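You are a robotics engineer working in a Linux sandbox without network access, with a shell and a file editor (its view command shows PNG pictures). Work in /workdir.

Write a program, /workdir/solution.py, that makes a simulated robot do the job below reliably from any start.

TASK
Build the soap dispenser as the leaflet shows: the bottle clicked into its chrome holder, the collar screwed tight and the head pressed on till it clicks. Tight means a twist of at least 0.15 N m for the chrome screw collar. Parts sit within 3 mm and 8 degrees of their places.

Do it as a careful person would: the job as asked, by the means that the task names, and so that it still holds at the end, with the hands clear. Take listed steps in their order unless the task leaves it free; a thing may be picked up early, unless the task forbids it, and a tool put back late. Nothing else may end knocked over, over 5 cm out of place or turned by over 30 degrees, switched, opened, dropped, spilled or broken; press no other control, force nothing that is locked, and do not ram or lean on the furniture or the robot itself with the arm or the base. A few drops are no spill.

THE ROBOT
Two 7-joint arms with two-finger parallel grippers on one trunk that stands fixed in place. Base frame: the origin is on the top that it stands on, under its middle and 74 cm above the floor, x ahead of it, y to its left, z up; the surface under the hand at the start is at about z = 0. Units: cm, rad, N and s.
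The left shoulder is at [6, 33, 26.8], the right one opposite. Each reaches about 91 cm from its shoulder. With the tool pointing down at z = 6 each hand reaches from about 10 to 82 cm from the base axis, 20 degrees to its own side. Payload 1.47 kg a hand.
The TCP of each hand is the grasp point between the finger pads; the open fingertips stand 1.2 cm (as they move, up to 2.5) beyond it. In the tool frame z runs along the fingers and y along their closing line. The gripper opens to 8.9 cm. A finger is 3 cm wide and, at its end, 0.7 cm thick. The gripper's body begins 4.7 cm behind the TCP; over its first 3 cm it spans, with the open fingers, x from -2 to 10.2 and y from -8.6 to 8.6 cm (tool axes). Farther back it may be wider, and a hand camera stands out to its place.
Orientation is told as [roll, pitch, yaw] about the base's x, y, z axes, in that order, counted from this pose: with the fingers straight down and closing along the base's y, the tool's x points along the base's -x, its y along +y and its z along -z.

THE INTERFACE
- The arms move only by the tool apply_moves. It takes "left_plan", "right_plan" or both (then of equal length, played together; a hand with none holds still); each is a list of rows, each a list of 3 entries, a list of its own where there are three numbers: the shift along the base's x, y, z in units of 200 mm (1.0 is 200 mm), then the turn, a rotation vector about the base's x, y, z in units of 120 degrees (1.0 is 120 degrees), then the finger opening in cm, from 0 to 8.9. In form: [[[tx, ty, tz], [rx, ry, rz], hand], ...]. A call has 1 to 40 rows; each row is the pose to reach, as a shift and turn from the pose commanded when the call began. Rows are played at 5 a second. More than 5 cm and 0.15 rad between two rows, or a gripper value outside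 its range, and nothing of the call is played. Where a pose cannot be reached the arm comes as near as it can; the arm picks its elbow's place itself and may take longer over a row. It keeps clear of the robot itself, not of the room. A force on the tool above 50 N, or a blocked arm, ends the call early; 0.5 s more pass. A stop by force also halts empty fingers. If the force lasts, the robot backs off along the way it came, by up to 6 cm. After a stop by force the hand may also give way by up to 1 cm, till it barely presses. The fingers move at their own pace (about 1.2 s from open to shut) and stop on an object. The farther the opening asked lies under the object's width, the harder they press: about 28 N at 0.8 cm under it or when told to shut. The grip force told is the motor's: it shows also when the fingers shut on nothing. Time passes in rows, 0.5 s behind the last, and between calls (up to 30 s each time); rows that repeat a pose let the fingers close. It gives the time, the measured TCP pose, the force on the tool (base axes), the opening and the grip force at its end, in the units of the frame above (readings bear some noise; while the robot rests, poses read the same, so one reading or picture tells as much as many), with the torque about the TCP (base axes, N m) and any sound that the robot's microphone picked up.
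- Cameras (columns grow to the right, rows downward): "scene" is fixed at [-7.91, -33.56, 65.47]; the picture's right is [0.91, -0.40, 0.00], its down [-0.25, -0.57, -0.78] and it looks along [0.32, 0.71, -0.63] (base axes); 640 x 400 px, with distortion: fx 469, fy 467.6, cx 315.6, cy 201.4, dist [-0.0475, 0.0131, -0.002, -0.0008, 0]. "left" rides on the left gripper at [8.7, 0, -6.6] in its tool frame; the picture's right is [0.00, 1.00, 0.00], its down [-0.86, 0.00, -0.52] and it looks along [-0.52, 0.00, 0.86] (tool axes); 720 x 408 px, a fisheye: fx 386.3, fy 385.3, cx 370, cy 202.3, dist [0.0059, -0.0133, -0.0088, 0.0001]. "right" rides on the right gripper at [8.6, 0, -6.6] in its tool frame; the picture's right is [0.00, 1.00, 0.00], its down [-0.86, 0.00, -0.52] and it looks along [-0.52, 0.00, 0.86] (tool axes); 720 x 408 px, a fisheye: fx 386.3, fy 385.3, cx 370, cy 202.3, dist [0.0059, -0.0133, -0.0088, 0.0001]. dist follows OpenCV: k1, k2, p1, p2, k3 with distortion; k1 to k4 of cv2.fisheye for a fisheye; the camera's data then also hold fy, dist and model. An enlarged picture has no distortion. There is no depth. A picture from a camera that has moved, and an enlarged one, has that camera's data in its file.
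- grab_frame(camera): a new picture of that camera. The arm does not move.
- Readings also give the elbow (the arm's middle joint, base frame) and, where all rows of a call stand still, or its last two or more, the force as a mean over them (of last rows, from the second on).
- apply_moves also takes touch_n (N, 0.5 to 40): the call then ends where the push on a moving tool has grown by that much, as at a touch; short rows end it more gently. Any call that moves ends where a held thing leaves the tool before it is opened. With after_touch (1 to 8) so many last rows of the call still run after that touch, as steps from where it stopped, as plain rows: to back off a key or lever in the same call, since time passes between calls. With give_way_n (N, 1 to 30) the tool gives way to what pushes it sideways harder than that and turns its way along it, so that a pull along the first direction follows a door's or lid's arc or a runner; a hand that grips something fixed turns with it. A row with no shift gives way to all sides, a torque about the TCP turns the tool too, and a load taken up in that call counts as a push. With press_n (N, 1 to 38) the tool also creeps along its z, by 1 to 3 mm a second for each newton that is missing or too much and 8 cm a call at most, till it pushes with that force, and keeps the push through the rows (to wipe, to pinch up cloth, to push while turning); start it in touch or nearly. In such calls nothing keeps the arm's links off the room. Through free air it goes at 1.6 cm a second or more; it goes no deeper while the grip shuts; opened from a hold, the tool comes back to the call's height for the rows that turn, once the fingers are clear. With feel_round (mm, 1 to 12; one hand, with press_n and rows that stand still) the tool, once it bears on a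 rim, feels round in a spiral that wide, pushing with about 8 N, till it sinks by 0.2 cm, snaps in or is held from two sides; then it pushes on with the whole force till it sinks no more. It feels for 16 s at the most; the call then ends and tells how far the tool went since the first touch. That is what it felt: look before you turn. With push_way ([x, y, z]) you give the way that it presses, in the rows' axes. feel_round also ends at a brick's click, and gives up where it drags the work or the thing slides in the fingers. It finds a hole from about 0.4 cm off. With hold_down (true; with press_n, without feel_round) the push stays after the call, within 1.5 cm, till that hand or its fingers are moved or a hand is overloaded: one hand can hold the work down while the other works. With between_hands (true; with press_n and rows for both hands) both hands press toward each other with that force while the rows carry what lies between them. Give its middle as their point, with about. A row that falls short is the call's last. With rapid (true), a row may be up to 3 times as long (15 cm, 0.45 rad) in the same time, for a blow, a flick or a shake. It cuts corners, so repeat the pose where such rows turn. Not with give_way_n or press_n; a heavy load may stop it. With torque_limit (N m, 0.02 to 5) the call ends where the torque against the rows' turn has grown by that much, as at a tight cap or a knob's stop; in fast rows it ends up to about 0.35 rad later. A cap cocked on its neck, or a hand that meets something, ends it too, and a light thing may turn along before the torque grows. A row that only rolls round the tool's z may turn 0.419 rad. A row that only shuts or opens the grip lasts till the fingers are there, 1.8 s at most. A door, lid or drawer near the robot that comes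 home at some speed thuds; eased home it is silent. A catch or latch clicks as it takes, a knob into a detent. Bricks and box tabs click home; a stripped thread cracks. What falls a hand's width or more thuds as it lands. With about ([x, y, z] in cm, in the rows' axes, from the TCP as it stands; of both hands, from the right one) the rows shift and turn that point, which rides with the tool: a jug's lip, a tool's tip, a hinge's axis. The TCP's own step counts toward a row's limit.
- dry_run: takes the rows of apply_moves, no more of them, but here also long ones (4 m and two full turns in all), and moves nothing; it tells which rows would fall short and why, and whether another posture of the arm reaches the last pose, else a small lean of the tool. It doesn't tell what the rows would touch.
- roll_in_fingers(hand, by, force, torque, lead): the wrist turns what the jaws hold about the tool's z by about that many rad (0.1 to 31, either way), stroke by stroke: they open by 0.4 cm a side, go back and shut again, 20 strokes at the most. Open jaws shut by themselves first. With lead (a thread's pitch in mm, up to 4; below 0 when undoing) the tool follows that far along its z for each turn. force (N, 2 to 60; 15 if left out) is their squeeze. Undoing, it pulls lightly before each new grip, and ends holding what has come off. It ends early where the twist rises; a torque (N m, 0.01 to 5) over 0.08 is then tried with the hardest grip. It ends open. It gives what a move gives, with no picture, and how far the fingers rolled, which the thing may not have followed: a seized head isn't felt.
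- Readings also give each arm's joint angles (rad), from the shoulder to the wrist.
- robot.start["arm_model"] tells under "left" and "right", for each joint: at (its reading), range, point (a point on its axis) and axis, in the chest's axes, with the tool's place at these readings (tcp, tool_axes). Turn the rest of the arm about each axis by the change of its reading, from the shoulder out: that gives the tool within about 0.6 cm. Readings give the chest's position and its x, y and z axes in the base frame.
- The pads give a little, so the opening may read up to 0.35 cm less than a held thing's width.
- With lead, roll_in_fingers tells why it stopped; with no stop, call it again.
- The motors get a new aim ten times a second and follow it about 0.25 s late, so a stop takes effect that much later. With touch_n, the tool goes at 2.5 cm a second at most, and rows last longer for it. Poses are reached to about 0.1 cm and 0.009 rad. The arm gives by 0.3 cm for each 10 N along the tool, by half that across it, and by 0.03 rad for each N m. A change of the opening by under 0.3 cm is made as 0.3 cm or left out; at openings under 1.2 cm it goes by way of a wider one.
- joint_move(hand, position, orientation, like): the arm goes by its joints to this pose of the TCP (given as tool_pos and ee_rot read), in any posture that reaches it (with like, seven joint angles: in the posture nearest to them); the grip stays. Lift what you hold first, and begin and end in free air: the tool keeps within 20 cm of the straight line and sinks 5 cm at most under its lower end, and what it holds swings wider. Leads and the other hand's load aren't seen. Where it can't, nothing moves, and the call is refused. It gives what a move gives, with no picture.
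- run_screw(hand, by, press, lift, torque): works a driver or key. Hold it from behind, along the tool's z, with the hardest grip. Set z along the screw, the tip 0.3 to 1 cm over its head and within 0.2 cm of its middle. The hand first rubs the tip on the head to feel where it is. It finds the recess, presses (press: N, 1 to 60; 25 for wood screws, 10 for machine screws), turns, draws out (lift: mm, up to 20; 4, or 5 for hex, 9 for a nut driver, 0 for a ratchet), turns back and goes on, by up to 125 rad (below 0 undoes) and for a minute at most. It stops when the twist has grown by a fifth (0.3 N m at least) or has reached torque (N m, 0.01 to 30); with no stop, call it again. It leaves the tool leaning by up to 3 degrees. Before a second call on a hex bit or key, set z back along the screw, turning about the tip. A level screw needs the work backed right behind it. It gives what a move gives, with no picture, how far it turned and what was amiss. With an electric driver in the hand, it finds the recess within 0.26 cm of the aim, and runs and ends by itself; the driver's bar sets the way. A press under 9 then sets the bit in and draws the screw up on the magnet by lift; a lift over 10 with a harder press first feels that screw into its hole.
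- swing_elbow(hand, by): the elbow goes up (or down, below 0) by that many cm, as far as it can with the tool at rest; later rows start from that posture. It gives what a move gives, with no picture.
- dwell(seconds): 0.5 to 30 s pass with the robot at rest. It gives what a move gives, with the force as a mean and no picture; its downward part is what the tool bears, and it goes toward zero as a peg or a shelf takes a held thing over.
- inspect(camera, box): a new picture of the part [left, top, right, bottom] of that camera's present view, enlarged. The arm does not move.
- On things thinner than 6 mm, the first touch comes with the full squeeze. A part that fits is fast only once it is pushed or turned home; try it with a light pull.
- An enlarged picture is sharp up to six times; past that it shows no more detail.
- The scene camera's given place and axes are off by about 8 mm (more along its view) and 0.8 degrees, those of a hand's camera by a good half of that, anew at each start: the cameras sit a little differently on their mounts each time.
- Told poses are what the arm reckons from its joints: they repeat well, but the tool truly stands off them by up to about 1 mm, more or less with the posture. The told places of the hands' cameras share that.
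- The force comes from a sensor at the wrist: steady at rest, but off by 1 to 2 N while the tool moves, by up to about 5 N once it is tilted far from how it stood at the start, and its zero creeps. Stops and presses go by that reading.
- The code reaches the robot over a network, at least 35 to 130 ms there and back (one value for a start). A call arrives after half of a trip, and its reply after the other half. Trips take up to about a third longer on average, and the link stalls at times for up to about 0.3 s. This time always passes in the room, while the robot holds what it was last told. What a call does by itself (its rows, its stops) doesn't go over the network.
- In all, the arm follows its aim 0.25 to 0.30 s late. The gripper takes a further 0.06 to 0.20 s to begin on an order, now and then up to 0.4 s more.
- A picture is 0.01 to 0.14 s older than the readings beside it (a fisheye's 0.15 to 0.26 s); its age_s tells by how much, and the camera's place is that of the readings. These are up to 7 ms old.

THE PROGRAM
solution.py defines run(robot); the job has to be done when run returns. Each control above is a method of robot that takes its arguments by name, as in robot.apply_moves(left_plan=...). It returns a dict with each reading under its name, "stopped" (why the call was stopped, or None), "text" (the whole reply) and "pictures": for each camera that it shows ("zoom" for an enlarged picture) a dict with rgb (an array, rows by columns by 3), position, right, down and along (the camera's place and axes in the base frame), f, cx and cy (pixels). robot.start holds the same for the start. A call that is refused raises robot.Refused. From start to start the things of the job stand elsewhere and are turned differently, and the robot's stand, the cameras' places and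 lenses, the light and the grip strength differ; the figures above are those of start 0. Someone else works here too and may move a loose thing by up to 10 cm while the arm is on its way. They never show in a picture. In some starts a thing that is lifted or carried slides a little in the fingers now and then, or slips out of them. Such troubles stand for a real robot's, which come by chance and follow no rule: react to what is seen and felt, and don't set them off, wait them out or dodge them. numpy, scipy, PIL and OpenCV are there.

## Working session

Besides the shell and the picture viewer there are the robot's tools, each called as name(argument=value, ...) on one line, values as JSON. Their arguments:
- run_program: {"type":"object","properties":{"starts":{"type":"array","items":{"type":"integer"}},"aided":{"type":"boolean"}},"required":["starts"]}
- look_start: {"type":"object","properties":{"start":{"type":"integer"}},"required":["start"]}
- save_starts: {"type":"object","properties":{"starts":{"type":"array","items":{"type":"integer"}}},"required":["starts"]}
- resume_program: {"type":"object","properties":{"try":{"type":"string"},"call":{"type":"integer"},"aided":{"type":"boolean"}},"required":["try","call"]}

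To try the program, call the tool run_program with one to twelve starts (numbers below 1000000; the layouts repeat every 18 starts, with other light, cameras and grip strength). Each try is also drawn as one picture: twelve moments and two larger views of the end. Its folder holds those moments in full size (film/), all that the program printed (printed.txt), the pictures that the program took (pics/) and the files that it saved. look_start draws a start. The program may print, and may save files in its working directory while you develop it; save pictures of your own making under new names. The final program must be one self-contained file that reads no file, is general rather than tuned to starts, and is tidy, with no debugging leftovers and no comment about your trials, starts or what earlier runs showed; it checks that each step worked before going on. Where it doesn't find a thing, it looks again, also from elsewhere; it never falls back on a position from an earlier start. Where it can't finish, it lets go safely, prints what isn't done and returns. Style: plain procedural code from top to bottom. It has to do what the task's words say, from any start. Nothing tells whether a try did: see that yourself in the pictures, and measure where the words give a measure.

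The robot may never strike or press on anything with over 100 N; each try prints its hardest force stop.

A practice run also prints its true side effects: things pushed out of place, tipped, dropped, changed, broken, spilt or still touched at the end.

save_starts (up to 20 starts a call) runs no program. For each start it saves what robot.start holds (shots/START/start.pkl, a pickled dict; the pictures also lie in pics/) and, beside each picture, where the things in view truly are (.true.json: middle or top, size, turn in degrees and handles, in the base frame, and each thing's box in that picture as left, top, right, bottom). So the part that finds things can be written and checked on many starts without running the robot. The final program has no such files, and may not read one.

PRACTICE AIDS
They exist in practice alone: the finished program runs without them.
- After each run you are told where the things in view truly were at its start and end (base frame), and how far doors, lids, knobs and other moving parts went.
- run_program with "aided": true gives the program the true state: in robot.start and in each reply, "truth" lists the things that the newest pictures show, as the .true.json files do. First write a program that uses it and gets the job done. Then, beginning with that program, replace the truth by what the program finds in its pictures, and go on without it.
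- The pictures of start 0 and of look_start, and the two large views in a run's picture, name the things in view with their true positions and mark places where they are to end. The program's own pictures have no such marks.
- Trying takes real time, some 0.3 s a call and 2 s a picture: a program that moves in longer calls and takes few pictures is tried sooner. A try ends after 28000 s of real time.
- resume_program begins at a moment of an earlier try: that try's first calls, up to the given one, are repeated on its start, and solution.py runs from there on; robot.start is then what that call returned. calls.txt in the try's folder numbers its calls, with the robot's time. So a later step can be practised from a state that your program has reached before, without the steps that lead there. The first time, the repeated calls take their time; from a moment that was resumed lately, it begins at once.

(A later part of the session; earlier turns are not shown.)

```bash
cd /workdir; cat dev/src/c_vision.py dev/src/d_search.py
```

```text
# ---------------------------------------------------------------- edges in pictures

def prepared(raw, hand, tool, opening):
    """A picture with its gradients, the nearest edge to each pixel and a map of what blocks the view."""
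    smooth = cv2.GaussianBlur(np.float32(raw["rgb"]), (0, 0), 0.9)
    light = 8 * (cv2.GaussianBlur(smooth, (0, 0), 8) + 60)
    dx, dy = cv2.Sobel(smooth, -1, 1, 0) / light, cv2.Sobel(smooth, -1, 0, 1) / light
    grain = max(0.004, float(np.median(np.hypot(dx, dy).max(2))))
    edges = cv2.Canny(np.int16(30 * dx / grain), np.int16(30 * dy / grain), 100, 160, L2gradient=True)
    gap, nearest = distance_transform_edt(edges == 0, return_indices=True)
    edge = np.square(dx + 1j * dy).mean(2)[tuple(nearest)]
    return dict(rgb=raw["rgb"], f=raw["f"], centre=np.array([raw["cx"], raw["cy"]], np.float32) - 0.5,
                hand=hand, tool=tool, opening=opening, dx=dx, dy=dy, gap=np.float32(gap), slant=np.angle(edge),
                depth=np.full(gap.shape, np.inf, np.float32), weight=abs(edge) / (abs(edge) + 0.02 ** 2))


def to_camera(picture):
    return inverse(picture["tool"] @ mounts[picture["hand"]])


def pixels(picture, points):
    return points[..., :2] * (picture["f"] / np.maximum(points[..., 2:], 0.5)) + picture["centre"]


def cover(picture, faces, rim=1):
    """Enters faces, given in the camera's frame, into the picture's depth map."""
    faces, layer = faces[faces[..., 2].min(1) > 0.5], picture["depth"].copy()
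    for face in faces[np.argsort(-faces[..., 2].max(1))]:
        corners = np.int32(pixels(picture, face).round())
        cv2.fillConvexPoly(layer, corners, face[:, 2].max())
        cv2.polylines(layer, [corners], True, face[:, 2].max(), rim)
    picture["depth"] = np.minimum(layer, picture["depth"])


def cover_balls(picture, balls):
    """Enters balls (x, y, z, radius) into the picture's depth map."""
    points = put(to_camera(picture), balls[:, :3])
    layer = picture["depth"].copy()
    for point, radius in zip(points, balls[:, 3]):
        if point[2] > 2 * radius:
            spot = np.int32(pixels(picture, point)).tolist()
            cv2.circle(layer, spot, int(picture["f"] * radius * length(point) / point[2] ** 2), point[2] - radius, -1)
    picture["depth"] = np.minimum(layer, picture["depth"])


def cover_hand(picture):
    faces = solid([block(low, high) for low, high in hand_boxes(picture["opening"])[:5]], 2)["faces"]
    cover(picture, put(inverse(mounts[picture["hand"]]), np.vstack([faces, faces * [1, -1, 1]])), 9)
    return picture


def in_view(picture, points, sunk=0.0):
    """Rows and columns of points in the camera's frame, and whether the picture shows them."""
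    rows, columns = picture["depth"].shape
    spot = (pixels(picture, points) + 0.5).astype(np.int32)
    row, column = spot[..., 1].clip(2, rows - 3), spot[..., 0].clip(2, columns - 3)
    shown = (row == spot[..., 1]) & (column == spot[..., 0]) & (points[..., 2] > 1)
    return row, column, shown & (points[..., 2] < picture["depth"][row, column] + sunk)


def visible_edges(shape, eye):
    """Indices of the shape's outline and crease points that none of its faces hides from the eye."""
    rays = shape["points"] - eye
    one, other = (rays * shape["one"]).sum(1) < 0, (rays * shape["other"]).sum(1) < 0
    index = np.nonzero((one != other) | (shape["sharp"] & one))[0]
    offset = ((shape["faces"][:, 0] - eye) * shape["normals"]).sum(1)
    facing = offset < 0
    corners, rays = shape["faces"][facing] - eye, np.float32(rays[index])
    hidden = rays @ np.float32(shape["normals"][facing].T) < np.float32(offset[facing] - 0.01)
    for k in range(4):
        hidden &= rays @ np.float32(np.cross(corners[:, k - 1], corners[:, k]).T) <= 0
    return index[~hidden.any(1)]


def edge_offsets(picture, shape, pose, reach):
    """Seeks the picture's edges beside those of a shape, whose pose is in the camera's frame.

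    Gives the shape's points, their normals in the picture, and each edge's offset and weight.
    Normals and offsets are scaled so that the reach counts as one.
    """
    index = visible_edges(shape, inverse(pose)[:3, 3])
    index = index[in_view(picture, put(pose, shape["points"][index]))[2]]
    if len(index) < 8:
        return np.zeros((0, 3)), np.zeros((0, 2)), np.zeros(0), np.zeros(0)
    points = put(pose, shape["points"][index])
    spot = pixels(picture, points)
    along = unit(pixels(picture, points + 0.01 * shape["tangents"][index] @ pose[:3, :3].T) - spot)
    normal = np.c_[-along[:, 1], along[:, 0]]
    reach = max(2.0, picture["f"] * min(0.014, reach / points[:, 2].mean()))
    steps = np.arange(-int(reach) - 1, int(reach) + 2)
    lines = np.float32(spot[:, None] + steps[:, None] * normal[:, None])
    dx, dy = (cv2.remap(picture[key], lines, None, cv2.INTER_LINEAR) for key in ("dx", "dy"))
    nx, ny = normal.T[..., None, None]
    across, askew = length(dx * nx + dy * ny), length(dy * nx - dx * ny)[:, 1:-1]
    before, here, after = across[:, :-2], across[:, 1:-1], across[:, 2:]
    weight = ((here >= before) & (here > after) & (here > 2 * askew)) * here ** 2 / (here ** 2 + 0.012 ** 2)
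    best = np.arange(len(index)), (weight * here ** 0.3 * np.exp(-1.5 * (steps[1:-1] / reach) ** 2)).argmax(1)
    between = 0.5 * (before - after)[best] / ((before - 2 * here + after)[best] - 1e-9)
    return points, normal / reach, (steps[best[1] + 1] + between.clip(-0.5, 0.5)) / reach, weight[best]


def adjust(sightings, spread, reaches):
    """The change that best lays shapes on their edges; sightings(change) lists (picture, shape, pose)."""
    change, prior = np.zeros(len(spread)), 1 / (np.square(spread) + 1e-12)
    for reach in reaches:
        normal_matrix, pull = np.diag(prior), -prior * change
        varied = [sightings(change + 1e-4 * step) for step in np.eye(len(change))]
        for k, (picture, shape, pose) in enumerate(sightings(change)):
            points, normal, offset, weight = edge_offsets(picture, shape, pose, reach)
            moved = put(np.array([other[k][2] for other in varied]) @ inverse(pose), points)
            slope = ((pixels(picture, moved) - pixels(picture, points)) * normal).sum(2) / 1e-4
            weight = weight / (1 + (offset / 0.4) ** 2)
            normal_matrix += slope * weight @ slope.T
            pull += slope @ (weight * offset)
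        change = change + np.linalg.solve(normal_matrix, pull)
    return change


def agreement(name, pose, pictures):
    """The share of the thing's edges that the pictures show just where they belong."""
    found = []
    for picture in pictures:
        offset, weight = edge_offsets(picture, SHAPES[name], to_camera(picture) @ pose, 0.06)[2:]
        found.extend(weight * (abs(offset) < 0.55))
    return sum(found) / max(len(found), 20)


def fit(name, pose, pictures, spread, reach=0.2, axes=EYE):
    """Refines a thing's pose. Spread: how far it may shift along and turn about the given axes."""
    shape, local = SHAPES[name], inverse(axes) @ pose
    cameras = [to_camera(picture) @ axes for picture in pictures]

    def sightings(change):
        moved = nudged(local, change, shape["height"] / 2)
        return [(picture, shape, camera @ moved) for picture, camera in zip(pictures, cameras)]

    return axes @ nudged(local, adjust(sightings, spread, np.geomspace(reach, 0.04, 8)), shape["height"] / 2)


def sketches(shape, eyes):
    """For each eye, the indices of 96 of the shape's edge points that are visible from about there."""
    rays = eyes - shape["height"] / 2 * UP
    keys = np.c_[3 * unit(rays), np.log(length(rays))].round() @ [1, 8, 64, 512]
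    keys, first, which = np.unique(keys, return_index=True, return_inverse=True)
    for key, eye in zip(keys, eyes[first]):
        if key not in shape["sketches"]:
            index = visible_edges(shape, eye)
            index = index[spaced(unit(shape["points"][index] - eye) * length(eye), 0.2)]
            shape["sketches"][key] = np.resize(random.permutation(index), 96)
    return np.array([shape["sketches"][key] for key in keys])[which]


def matches(picture, shape, poses, slack, count=96):
    """For poses in the camera's frame: the share of the shape that lies along edges, and the share in view."""
    found, shown = np.zeros((2, len(poses)))
    middle = put(poses, shape["height"] / 2 * UP[None])[:, 0]
    framed = np.nonzero(abs(pixels(picture, middle) / picture["gap"].shape[::-1] - 0.5).max(1) < 0.75)[0]
    for start in range(0, len(framed), 2000):
        some = framed[start:start + 2000]
        pose = np.float32(poses[some])
        index = sketches(shape, inverse(pose)[:, :3, 3])[:, :count]
        points = put(pose, np.float32(shape["points"])[index])
        along = np.float32(shape["tangents"])[index] @ pose[:, :3, :3].swapaxes(1, 2)
        along = along * points[..., 2:] - points * along[..., 2:]
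        row, column, seen = in_view(picture, points)
        reach = np.maximum(np.float32(slack * picture["f"]) / points[..., 2], 1.5)
        alike = -np.cos(2 * np.arctan2(along[..., 1], along[..., 0]) - picture["slant"][row, column])
        alike *= picture["weight"][row, column]
        found[some] = (seen * alike * np.exp(-np.square(picture["gap"][row, column] / reach))).mean(1)
        shown[some] = seen.mean(1)
    return found, shown


def likeness(name, poses, pictures, slack, count=96):
    """How well the pictures show the thing at each pose, from 0 to about 1."""
    found, shown = np.stack([matches(p, SHAPES[name], to_camera(p) @ poses, slack, count) for p in pictures], 1)
    whole = np.minimum(1, 1.5 * shown.max(0)) if name != "leaflet" else 1
    return whole * found.sum(0) / (shown.sum(0) + 0.4)


def climb(rate, pose, spread, slack, height=0.0):
    """Tries poses round the best one so far, ever nearer and with ever less slack."""
    for scale in np.geomspace(1, 0.15, 6):
        changes = random.normal(size=(120, 6)) * spread * scale
        changes[0] = 0
        tries = nudged(pose, changes, height)
        pose = tries[rate(tries, slack * scale).argmax()]
    return pose


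def fit_mount(hand, pictures):
    """Finds how the camera sits on its hand from pictures of the fingers; tells how well they fit."""
    shapes = [finger_shape(picture["opening"]) for picture in pictures]

    def rate(tries, slack):
        return np.mean([matches(p, shape, inverse(tries), slack)[0] for p, shape in zip(pictures, shapes)], 0)

    def sightings(change):
        return [(p, shape, inverse(nudged(rough, change))) for p, shape in zip(pictures, shapes)]

    tries = shifted(CAMERA_MOUNT, random.normal(size=(4000, 3)) * 0.55)
    tries = tries[np.argsort(-rate(tries, 0.2))[:5]]
    tries = np.array([climb(rate, one, [0.15] * 3 + [0] * 3, 0.2) for one in tries])
    rough = tries[rate(tries, 0.05).argmax()]
    mounts[hand] = nudged(rough, adjust(sightings, [0.5] * 3 + [0.02] * 3, np.geomspace(0.12, 0.02, 10)))
    return rate(mounts[hand][None], 0.03)[0]


# ---------------------------------------------------------------- finding things

PARTS = ("bottle", "seal", "chamber", "ball", "spring", "piston", "collar", "head")
ROUND = ("seal", "chamber", "ball", "spring", "piston", "collar")
ON_BOARD = {"ball": frame([-7.0, -2.4, 1.9]), "piston": frame([-4.2, 2.2, 0.8])}

# thing -> the tilts, in degrees, at which it may come to rest; the plainest things first
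RESTS = {"holder": (0,), "leaflet": (0,), "board": (0,), "seal": (0, 180), "collar": (0, 90, 150),
         "chamber": (83, 66, 180), "head": (0, 180, 75, -75), "bottle": (90, 0), "piston": (94,),
         "spring": (0, 90), "ball": (0,)}
USUAL_SCORE = {"holder": 0.42, "leaflet": 0.48, "board": 0.46, "seal": 0.6, "collar": 0.44, "chamber": 0.5,
               "head": 0.44, "bottle": 0.26, "piston": 0.45, "spring": 0.38, "ball": 0.3}


def middle_of(name, pose):
    return put(pose, SHAPES[name]["height"] / 2 * UP[None])[..., 0, :]


def resting(name, degrees):
    """The thing's pose at that tilt on the table, with its middle over the origin."""
    pose = frame(axes=turn(degrees * DEGREE * Y))
    points = put(pose, SHAPES[name]["points"])
    return shifted(pose, -points.min(0) - np.ptp(points, axis=0) * [0.5, 0.5, 0])


def floor_under(spots):
    """The height of the table, the board or the holder's tray at these spots."""
    height = np.zeros(len(spots))
    for name, half, top in (("board", (9.5, 4.5), 0.8), ("holder", (3.7, 3.7), 0.55)):
        if name in places:
            height[(abs(put(inverse(places[name]), spots)[:, :2]) < half).all(1)] = top
    return height


def lies_free(name, pose):
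    """Whether the thing is too far from all others to lean or lie on them."""
    if name in ON_BOARD and name not in taken:
        return True
    own = cKDTree(put(pose, SHAPES[name]["skin"])[:, :2])
    others = [put(places[other], SHAPES[other]["skin"]) for other in places if other not in (name, "stand")]
    return all(own.query(points[:, :2], distance_upper_bound=1)[0].min() > 0.3 for points in others)


def polished(name, pose, pictures, shift, angle):
    """A rough pose made exact, after its score. Height and tilt stay unless the pictures say otherwise."""
    def rate(tries, slack):
        return likeness(name, tries, pictures, slack)

    results = []
    for spread, doubt in (([shift, shift, 0, 0, 0, angle], 0), ([shift, shift, 0.5, 0.1, 0.1, angle], 0.03)):
        pose = fit(name, climb(rate, pose, spread, 1.2 * shift, SHAPES[name]["height"] / 2), pictures, spread)
        results.append((rate(pose[None], 0.08)[0] - doubt, pose))
        if name not in PARTS or lies_free(name, pose):
            break
    return max(results, key=lambda result: result[0])


def guesses(name, degrees, pictures, low, high):
    """Scores and poses of the thing at one tilt, from a search over its turns and an area of the table."""
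    rest = resting(name, degrees)
    size = length(put(rest, SHAPES[name]["points"])[:, :2]).max()
    step = 0.25 + 0.07 * size
    spots = np.mgrid[low[0]:high[0]:step, low[1]:high[1]:step, 0:1].reshape(3, -1).T
    spots[:, 2] = floor_under(spots)
    busy = np.full(len(spots), 100 * (name == "leaflet"))
    for picture in pictures:
        points = put(to_camera(picture), spots + 1.5 * UP)
        row, column, shown = in_view(picture, points)
        busy += shown * np.where(picture["gap"][row, column] * points[:, 2] < min(size, 4) * picture["f"], 1, -2)
    spots = spots[busy > 0]
    turns = np.arange(0, np.pi if name == "holder" else 2 * np.pi, 1.7 * step / size)
    if name in ROUND and degrees % 180 == 0:
        turns = turns[:1]
    if name == "leaflet":
        turns = turns[np.sin(turns) < -0.8]
    turned = yawed(turns) @ rest
    rough = np.array([likeness(name, shifted(one, spots), pictures, step, 24) for one in turned])
    which, where = np.unravel_index(np.argsort(-rough, axis=None)[:3000], rough.shape)
    poses = shifted(turned[which], spots[where])
    scores = likeness(name, poses, pictures, step)
    found = []
    while len(found) < 8 and scores.max(initial=0) > 0.1:
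        best = scores.argmax()
        found.append(polished(name, poses[best], pictures, step, step / size))
        alike = np.cos(turns[which] - turns[which[best]]) > 0.5
        scores[alike & (length(spots[where] - spots[where[best]]) < 0.8 + size / 4)] = 0
    return found


def cover_thing(pictures, name):
    """Marks what a known thing hides, and its edges as explained."""
    for picture in pictures:
        pose, shape = to_camera(picture) @ places[name], SHAPES[name]
        points = put(pose, shape["points"][visible_edges(shape, inverse(pose)[:3, 3])])
        for spot in pixels(picture, points[in_view(picture, points)[2]]):
            cv2.circle(picture["weight"], np.int32(spot).tolist(), 4 if name in PARTS else 5, 0.25, -1)
        nearness, rim = (0.3, 15) if name == "leaflet" else (1, 1)
        cover(picture, nearness * put(pose, shape["faces"]), rim)


def find_bags(pictures):
    """Balls that enclose the large, strongly coloured things other than the board."""
    spots = np.mgrid[-9:70:2, -85:85:2, 0:1].reshape(3, -1).T * 1.0
    votes = np.zeros(len(spots))
    for picture in pictures:
        shade = np.log(cv2.blur(np.float32(picture["rgb"]), (5, 5)) + 10)
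        coloured = np.uint8(np.ptp(shade - np.median(shade[picture["gap"] > 20], axis=0), axis=2) > 0.55)
        for operation, width in ((cv2.MORPH_OPEN, 15), (cv2.MORPH_CLOSE, 61), (cv2.MORPH_OPEN, 61)):
            coloured = cv2.morphologyEx(coloured, operation, np.ones((width, width), np.uint8))
        row, column, shown = in_view(picture, put(to_camera(picture), spots + 7 * UP))
        shown &= np.isinf(picture["depth"][row, column])
        votes += shown * (coloured[row, column] - 0.45)
    if "board" in places:
        votes *= length(spots - places["board"][:3, 3]) > 15
    return np.array([(x, y, z, 2.8) for x, y, _ in spots[votes > 0] for z in (2, 6.5, 11)]).reshape(-1, 4)
```

```bash
cd /workdir; cat dev/src/e_arm.py dev/src/f_scene.py
```

```text
# ---------------------------------------------------------------- readings and plain moves

def call(control, **arguments):
    reply = getattr(state["robot"], control)(**arguments)
    state.update(reply)
    state["sounds"] += re.findall("snap|pop", str(reply.get("heard")))
    return reply


def tool(hand):
    return frame(state[hand + "_tool_pos"], Rotation.from_euler("xyz", state[hand + "_ee_rot"]).as_matrix() @ FINGERS_DOWN)


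def joints(hand):
    return np.array(state[hand + "_joint angles"])


def other_than(hand):
    return "left" if hand == "right" else "right"


def play(hand, shift, turning, count, rest=0, **options):
    """Plays even rows to a shift and turn, and more rows at rest; tells why they ended early, if they did."""
    rows = [[(share * shift / 20).tolist(), (share * turning / (120 * DEGREE)).tolist(), float(openings[hand])]
            for share in np.minimum(1, np.arange(1, count + rest + 1) / count)]
    return call("apply_moves", **{hand + "_plan": rows}, **options)["stopped"]


def move(hand, pose, step=2.0, **options):
    """Moves the tool along a straight line."""
    now = tool(hand)
    shift, turning = (pose - now)[:3, 3], turn_vector(pose[:3, :3] @ now[:3, :3].T)
    return play(hand, shift, turning, min(36, 1 + int(max(length(shift) / step, length(turning) / 0.1))), **options)


def grip(hand, opening, **options):
    if opening != openings[hand]:
        openings[hand] = opening
        play(hand, STILL, STILL, 1, **options)


def look(hand, point=None, half=0.0, box=(166, 0, 574, 408)):
    """An enlarged picture: of the box, or of what lies within 'half' of the point."""
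    if point is not None:
        lens, ray = state["lenses"][hand], put(inverse(tool(hand) @ mounts[hand]), point[None])[0]
        spot = [lens["cx"], lens["cy"]] + unit(ray[:2]) * lens["f"] * np.arctan2(length(ray[:2]), ray[2])
        side = int(np.clip(2 * lens["f"] * half / length(ray), 130, 408))
        left, top = np.clip(spot - side / 2, 0, [720 - side, 408 - side]).astype(int).tolist()
        box = left, top, left + side, top + side
    raw = call("inspect", camera=hand, box=list(box))["pictures"]["zoom"]
    return prepared(raw, hand, tool(hand), state[hand + "_opening"])


# ---------------------------------------------------------------- the arms among the things

def chain(hand, angles):
    """For rows of joint angles: the tool's poses, and a point and the axis of each joint."""
    model = state["arm_model"][hand]
    pose = frame(np.tile(state["chest position"], (len(angles), 1)), np.transpose(state["chest axes"]))
    points, axes = [], []
    for point, axis, angle in zip(np.array(model["point"]), unit(np.array(model["axis"])), (angles - model["at"]).T):
        points.append(put(pose, point[None])[:, 0])
        axes.append(pose[:, :3, :3] @ axis)
        turned = turn(np.outer(angle, axis))
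        pose = pose @ frame(point - turned @ point, turned)
    return pose @ frame(model["tcp"], np.transpose(model["tool_axes"])), np.stack(points, 1), np.stack(axes, 1)


def solve(hand, poses, angles):
    """Joint angles for the tool poses, from the given ones on, and whether they reach them."""
    low, high = np.transpose(state["arm_model"][hand]["range"])
    freedom = np.tile([1, 1, 0.4, 1, 1, 1, 1], (len(angles), 1))
    for _ in range(30):
        reached, points, axes = chain(hand, angles)
        miss = np.c_[(poses - reached)[:, :3, 3] / 25, turn_vector((poses @ inverse(reached))[:, :3, :3])]
        slope = np.concatenate([np.cross(axes, reached[:, None, :3, 3] - points) / 25, axes], 2) * freedom[..., None]
        step = freedom * (slope @ np.linalg.solve(slope.swapaxes(1, 2) @ slope + 0.002 * np.eye(6), miss[..., None]))[..., 0]
        angles = np.clip(angles + step / np.maximum(1, 2 * abs(step).max(1))[:, None], low + 0.04, high - 0.04)
    return angles, length(miss) < 0.004


def postures(hand, poses):
    """The easiest joint angles for each tool pose, and their strain: infinite where it is out of reach."""
    wrists = put(poses, -25 * UP[None])[:, 0] - [6, 33 * SIDE[hand], 0]
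    seeds = np.array([[0, 0, 0, 1.8, twist, 1.3, roll] for twist in (-0.7, 0.7) for roll in (-2, 0, 2)])
    seeds = seeds[:, None] + np.outer(-SIDE[hand] * np.arctan2(wrists[:, 1], wrists[:, 0]), np.eye(7)[0])
    angles, reached = solve(hand, np.tile(poses, (len(seeds), 1, 1)), seeds.reshape(-1, 7))
    spare = abs(angles[..., None] - state["arm_model"][hand]["range"]).min(2)
    strain = np.square(angles) @ [0.05, 0.1, 0.3, 0, 0.05, 0, 0.01] + (0.4 - spare).clip(0).sum(1)
    strain = np.where(reached, strain + (0.4 - abs(np.sin(angles[:, 5]))).clip(0), np.inf).reshape(len(seeds), -1)
    return angles.reshape(seeds.shape)[strain.argmin(0), np.arange(len(poses))], strain.min(0)


def with_radius(points, radius):
    return np.concatenate([points, np.full(points.shape[:-1] + (1,), radius)], -1)


def arm_balls(hand, angles):
    """For rows of joint angles: the tool's poses, and balls that enclose the arm from wrist to shoulder."""
    poses, points, axes = chain(hand, angles)
    shoulder, upper, elbow, wrist = points[:, 1:5].swapaxes(0, 1)
    lower = wrist + axes[:, 4] * ((elbow - wrist) * axes[:, 4]).sum(1)[:, None]
    links = ((wrist, lower, 9, 6), (elbow, elbow, 1, 9), (upper, shoulder, 6, 7.5))
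    return poses, np.concatenate([with_radius(np.linspace(a, b, n, axis=1), r) for a, b, n, r in links], 1)


def parking(hand):
    return frame([26, 45 * SIDE[hand], 45], turn((np.pi + 0.55 * SIDE[hand]) * UP) @ FINGERS_DOWN)


def obstacles(hand, without=None):
    """Balls (x, y, z, radius) on the things and, if a hand is given, on the other arm."""
    balls = [state["bags"]]
    if hand:
        pose, arm = arm_balls(other_than(hand), joints(other_than(hand))[None])
        balls += [arm[0], with_radius(put(pose[0], np.array([[0, 0, -1], [3, 0, -9], [0, 0, -21]])), 9)]
    for name, place in places.items():
        if name not in (without, held.get("name")):
            balls.append(with_radius(put(place, SHAPES[name]["skin"]), {"leaflet": 1.5, "stand": 0.3}.get(name, 0.03)))
    return np.vstack(balls)


def hand_gaps(poses, opening, balls, floor=0.0):
    """The room round the fingers at each tool pose; the hand's body needs three times as much."""
    low, high = np.float32(hand_boxes(opening).swapaxes(0, 1))
    middle, half = (high + low) / 2, (high - low) / 2
    heights = np.minimum(put(poses, middle), put(poses, middle * [1, -1, 1]))[..., 2]
    gaps = heights - abs(poses[:, 2, :3]) @ half.T - floor
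    centres, radii = np.float32(balls[:, :3].T), np.float32(balls[:, 3])
    for gap, back in zip(gaps, np.float32(inverse(poses))):
        if gap.min() > 0 and len(balls):
            points = back[:3, :3] @ centres + back[:3, 3:]
            points[1] = abs(points[1])
            near = (abs(points - np.float32([[2.7], [0], [-13]])) - radii < np.float32([[13], [11], [18]])).all(0)
            outside = (abs(points[:, near] - middle[..., None]) - half[..., None]).clip(0)
            gap[:] = np.minimum(gap, (np.sqrt(np.square(outside).sum(1)) - radii[near]).min(1, initial=9))
    return np.minimum(gaps[:, :3].min(1), gaps[:, 3:].min(1) / 3)


def load_points():
    """Some points of the held part in the tool frame, or None."""
    if not held:
        return None
    points = SHAPES[held["name"]]["skin"]
    return put(held["pose"], points[spaced(points, 1.2)])


def robot_gaps(hand, angles, opening, balls, load=None):
    """The room round the hand, the arm and the points of a load, for rows of joint angles."""
    poses, arms = arm_balls(hand, angles)
    body = np.concatenate([arms[:, :13], with_radius(put(poses, np.array([[2, 0, -7], [0, 0, -22]])), 9)], 1)
    gaps = np.minimum(hand_gaps(poses, opening, np.vstack([balls, [6, 33 * SIDE[hand], 27, 8.5]])),
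                      (np.minimum(body[..., :2] - state["room"][0], state["room"][1] - body[..., :2]).min(2)
                       - body[..., 3]).min(1) / 3)
    tall = balls[(balls[:, 2] > 7) & (length(balls[:, :2] - [6, 33 * SIDE[hand]]) > 7)]
    for k, arm in enumerate(arms[:, :13]):
        gaps[k] = min(gaps[k], (cdist(arm[:, :3], tall[:, :3]) - arm[:, 3:] - tall[:, 3]).min() / 3,
                      (arm[:, 2] - arm[:, 3] - 7).min() / 3)
        if load is not None:
            points = put(poses[k], load)
            gaps[k] = min(gaps[k], points[:, 2].min(), (cdist(points, balls[:, :3]) - balls[:, 3]).min())
    return gaps


def lifted(hand, angles):
    """Joint angles that hold the tool higher up and well in front of the shoulder."""
    pose, base = chain(hand, angles[None])[0][0], np.array([6, 33 * SIDE[hand], 0])
    out = (pose[:3, 3] - base) * [1, 1, 0]
    spots = [np.minimum(base + unit(out) * max(length(out), 27) + z * UP, [far, 99, 99])
             for z, far in ((18, 99), (30, 40), (42, 32))]
    found, reached = solve(hand, frame(spots, pose[:3, :3]), np.tile(angles, (3, 1)))
    return list(found[reached])


def leg_cost(hand, start, end, balls, load):
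    """The cost of a move by the joints: long, swerving and narrow ways cost more, blocked ones infinitely."""
    path = np.linspace(start, end, 6 + int(10 * abs(end - start).max()))
    spots = chain(hand, path)[0][:, :3, 3]
    swerve = length(spots - np.linspace(spots[0], spots[-1], len(path))).max()
    if swerve > 17 or spots[:, 2].min() < min(spots[0, 2], spots[-1, 2]) - 4:
        return np.inf
    gaps = robot_gaps(hand, path, state[hand + "_opening"], balls, load)
    if gaps.min() < min(0.6, 0.8 * gaps[0] - 0.1, 1.1 * gaps[0] - 0.1, max(0.8 * gaps[-1], 0.05)):
        return np.inf
    return 1 + length(end - start) + 0.5 * length(np.diff(spots, axis=0)) @ (2 - gaps[1:]).clip(0)


def travel(hand, pose, posture):
    """Takes the tool to a pose in free air, by the cheapest clear way over some lifted postures."""
    balls, start = obstacles(hand), joints(hand)
    load = load_points() if held.get("hand") == hand else None
    above = lifted(hand, start) + lifted(hand, posture)
    stops = [start, posture, *above, *lifted(hand, (start + posture) / 2)[1:], np.array([0, -0.3, 0, 1.9, 0, 1.5, 0])]
    costs = np.full((len(stops), len(stops)), np.inf)
    known = np.eye(len(stops), dtype=bool)
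    costs[~known] = (1 + cdist(stops, stops))[~known]
    here = 0
    while here != 1:
        total, onward = dijkstra(costs.T, indices=1, return_predecessors=True)
        if np.isinf(total[here]):
            raise RuntimeError(f"the {hand} arm has no clear way")
        route = [here]
        while route[-1] != 1:
            route.append(onward[route[-1]])
        unchecked = [leg for leg in zip(route, route[1:]) if not known[leg]]
        for a, b in unchecked:
            known[a, b], costs[a, b] = True, leg_cost(hand, stops[a], stops[b], balls, load)
        if unchecked:
            continue
        aim = pose if route[1] == 1 else chain(hand, stops[route[1]][None])[0][0]
        try:
            reply = call("joint_move", hand=hand, position=aim[:3, 3].tolist(), like=stops[route[1]].tolist(),
                         orientation=Rotation.from_matrix(aim[:3, :3] @ FINGERS_DOWN).as_euler("xyz").tolist())
        except state["robot"].Refused:
            costs[here, route[1]] = np.inf
            continue
        if reply["stopped"]:
            raise RuntimeError(reply["stopped"])
        here = route[1]


def in_reach(hand, pose, by_rows=False):
    """Whether the robot itself holds that the tool can get there."""
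    now = tool(hand)
    row = [((pose - now)[:3, 3] / 20).tolist(), (turn_vector(pose[:3, :3] @ now[:3, :3].T) / (120 * DEGREE)).tolist()]
    text = state["robot"].dry_run(**{hand + "_plan": [row + [float(openings[hand])]]})["text"]
    return "every row is in reach" in text or (not by_rows and "another posture of the arm reaches" in text)


def go_to_any(hand, poses, costs=0.0):
    """Travels to the handiest of the tool poses and gives its index."""
    angles, strain = postures(hand, poses)
    costs = costs + strain + 0.04 * length(angles - joints(hand))
    balls = obstacles(hand)
    for k in np.argsort(costs)[:np.isfinite(costs).sum()]:
        if robot_gaps(hand, angles[k:k + 1], state[hand + "_opening"], balls)[0] > 0.4:
            try:
                travel(hand, poses[k], angles[k])
                return k
            except RuntimeError as error:
                if "no clear way" not in str(error):
                    raise
    raise RuntimeError(f"the {hand} arm cannot get there")


def park(hand):
    """Raises the hand out of the other one's way."""
    if length((parking(hand) - tool(hand))[:3, 3]) > 1:
        travel(hand, parking(hand), state["parked"][hand])


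def view_from(hand, point, distance, leans=(0,)):
    """Brings the camera to where it looks at the point, leaning by one of these angles from straight down."""
    park(other_than(hand))
    leaning = frame(axes=turn(np.outer(np.pi + np.array(leans), X))) @ frame(-distance * UP)
    cameras = frame(point) @ yawed(np.arange(12) * np.pi / 6)[None] @ leaning[:, None]
    go_to_any(hand, cameras.reshape(-1, 4, 4) @ inverse(mounts[hand]), np.repeat(np.arange(len(leans)), 12))


# ---------------------------------------------------------------- the survey

def nearest_hand(point):
    return "left" if point[1] > 0 else "right"


def calibrate(hand):
    """Finds the hand's camera mount, and gives the pictures of the fingers that it rests on."""
    pictures = []
    for opening, box in ((1.8, (250, 168, 490, 408)), (4.5, (250, 168, 490, 408)), (8.9, (166, 0, 574, 408))):
        grip(hand, opening)
        pictures.append(look(hand, box=box))
    if fit_mount(hand, pictures) < 0.2:
        mounts[hand] = CAMERA_MOUNT
        raise RuntimeError(f"the {hand} camera does not show the fingers")
    return pictures


def best_guess(name, pictures, low, high, enough=0.85):
    """The score and pose of the likeliest sighting in an area, or None. Refuted sightings are left out."""
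    best = 0.0, None
    for degrees in RESTS[name]:
        for score, pose in guesses(name, degrees, pictures, low, high):
            doubts = sum(length(middle_of(name, pose) - spot) < 1.5 for other, spot in refuted if other == name)
            best = max(best, (score * 0.6 ** doubts, pose), key=lambda guess: guess[0])
        if best[0] > enough * USUAL_SCORE[name]:
            break
    return best


def true_up(pictures, finger_pictures, things):
    """Corrects both camera mounts so that all pictures agree on the things."""
    fingers = [(picture, finger_shape(picture["opening"])) for picture in finger_pictures]

    def moved(change):
        return {name: nudged(pose, step) for (name, pose), step in zip({**mounts, **things}.items(), change.reshape(-1, 6))}

    def sightings(change):
        poses = moved(change)
        return ([(p, shape, inverse(poses[p["hand"]])) for p, shape in fingers]
                + [(p, SHAPES[name], inverse(p["tool"] @ poses[p["hand"]]) @ poses[name]) for p in pictures for name in things])

    spread = [0.1, 0.1, 0.1, 0.01, 0.01, 0.01] * 2 + [1, 1, 0, 0, 0, 0.03] * len(things)
    poses = moved(adjust(sightings, spread, np.geomspace(0.8, 0.02, 24)))
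    mounts.update({hand: poses[hand] for hand in SIDE})


def work_area(ahead=27):
    """Opposite corners of the part of the table round the holder."""
    x, y = places["holder"][:2, 3]
    return (1, y - 46), (x + ahead, y + 46)


def read_survey(pictures, finger_pictures):
    """Enters into 'places' all that the pictures show of the things not yet built in."""
    for name in set(places) - {"stand", "holder", "leaflet", *built}:
        del places[name]
    if finger_pictures:
        things = {name: best_guess(name, pictures, (8, -60), (55, 60)) for name in ("holder", "seal", "collar")}
        true_up(pictures, finger_pictures, {name: pose for name, (score, pose) in things.items() if score > 0.25})
    for name in places:
        cover_thing(pictures, name)
    for name in RESTS:
        if name in places:
            continue
        if name == "holder":
            score, pose = best_guess(name, pictures, (8, -45), (50, 45))
        elif name in ON_BOARD and name not in taken and "board" in places:
            score, pose = 1, places["board"] @ ON_BOARD[name]
        else:
            score, pose = best_guess(name, pictures, *work_area(45 if name == "leaflet" else 30))
        if score > 0.45 * USUAL_SCORE[name]:
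            places[name] = pose
            cover_thing(pictures, name)
        elif name in ("holder", "leaflet"):
            raise RuntimeError(f"the {name} is not in sight")
        if name == "board":
            state["bags"] = find_bags(pictures)
            for picture in pictures:
                cover_balls(picture, state["bags"])
    x, y = places["holder"][:2, 3]
    state["room"] = np.array([[-50, y - 86], [x + 42, y + 95]])


def survey():
    """Looks over the whole table with both hands, each time from somewhat other places."""
    pictures, finger_pictures = [], []
    first = "holder" not in places
    for hand, side in SIDE.items():
        for x, y in ((27, 46), (33, 26), (27, 7)):
            grip(hand, 8.9)
            view_from(hand, np.array([x, y * side, 0]) + (not first) * random.uniform(-4, 4, 3) * [1, 1, 0], 52, (0, 0.2))
            pictures.append(look(hand))
        if first:
            finger_pictures += calibrate(hand)
    for picture in pictures:
        cover_hand(picture)
    read_survey(pictures, finger_pictures)
```

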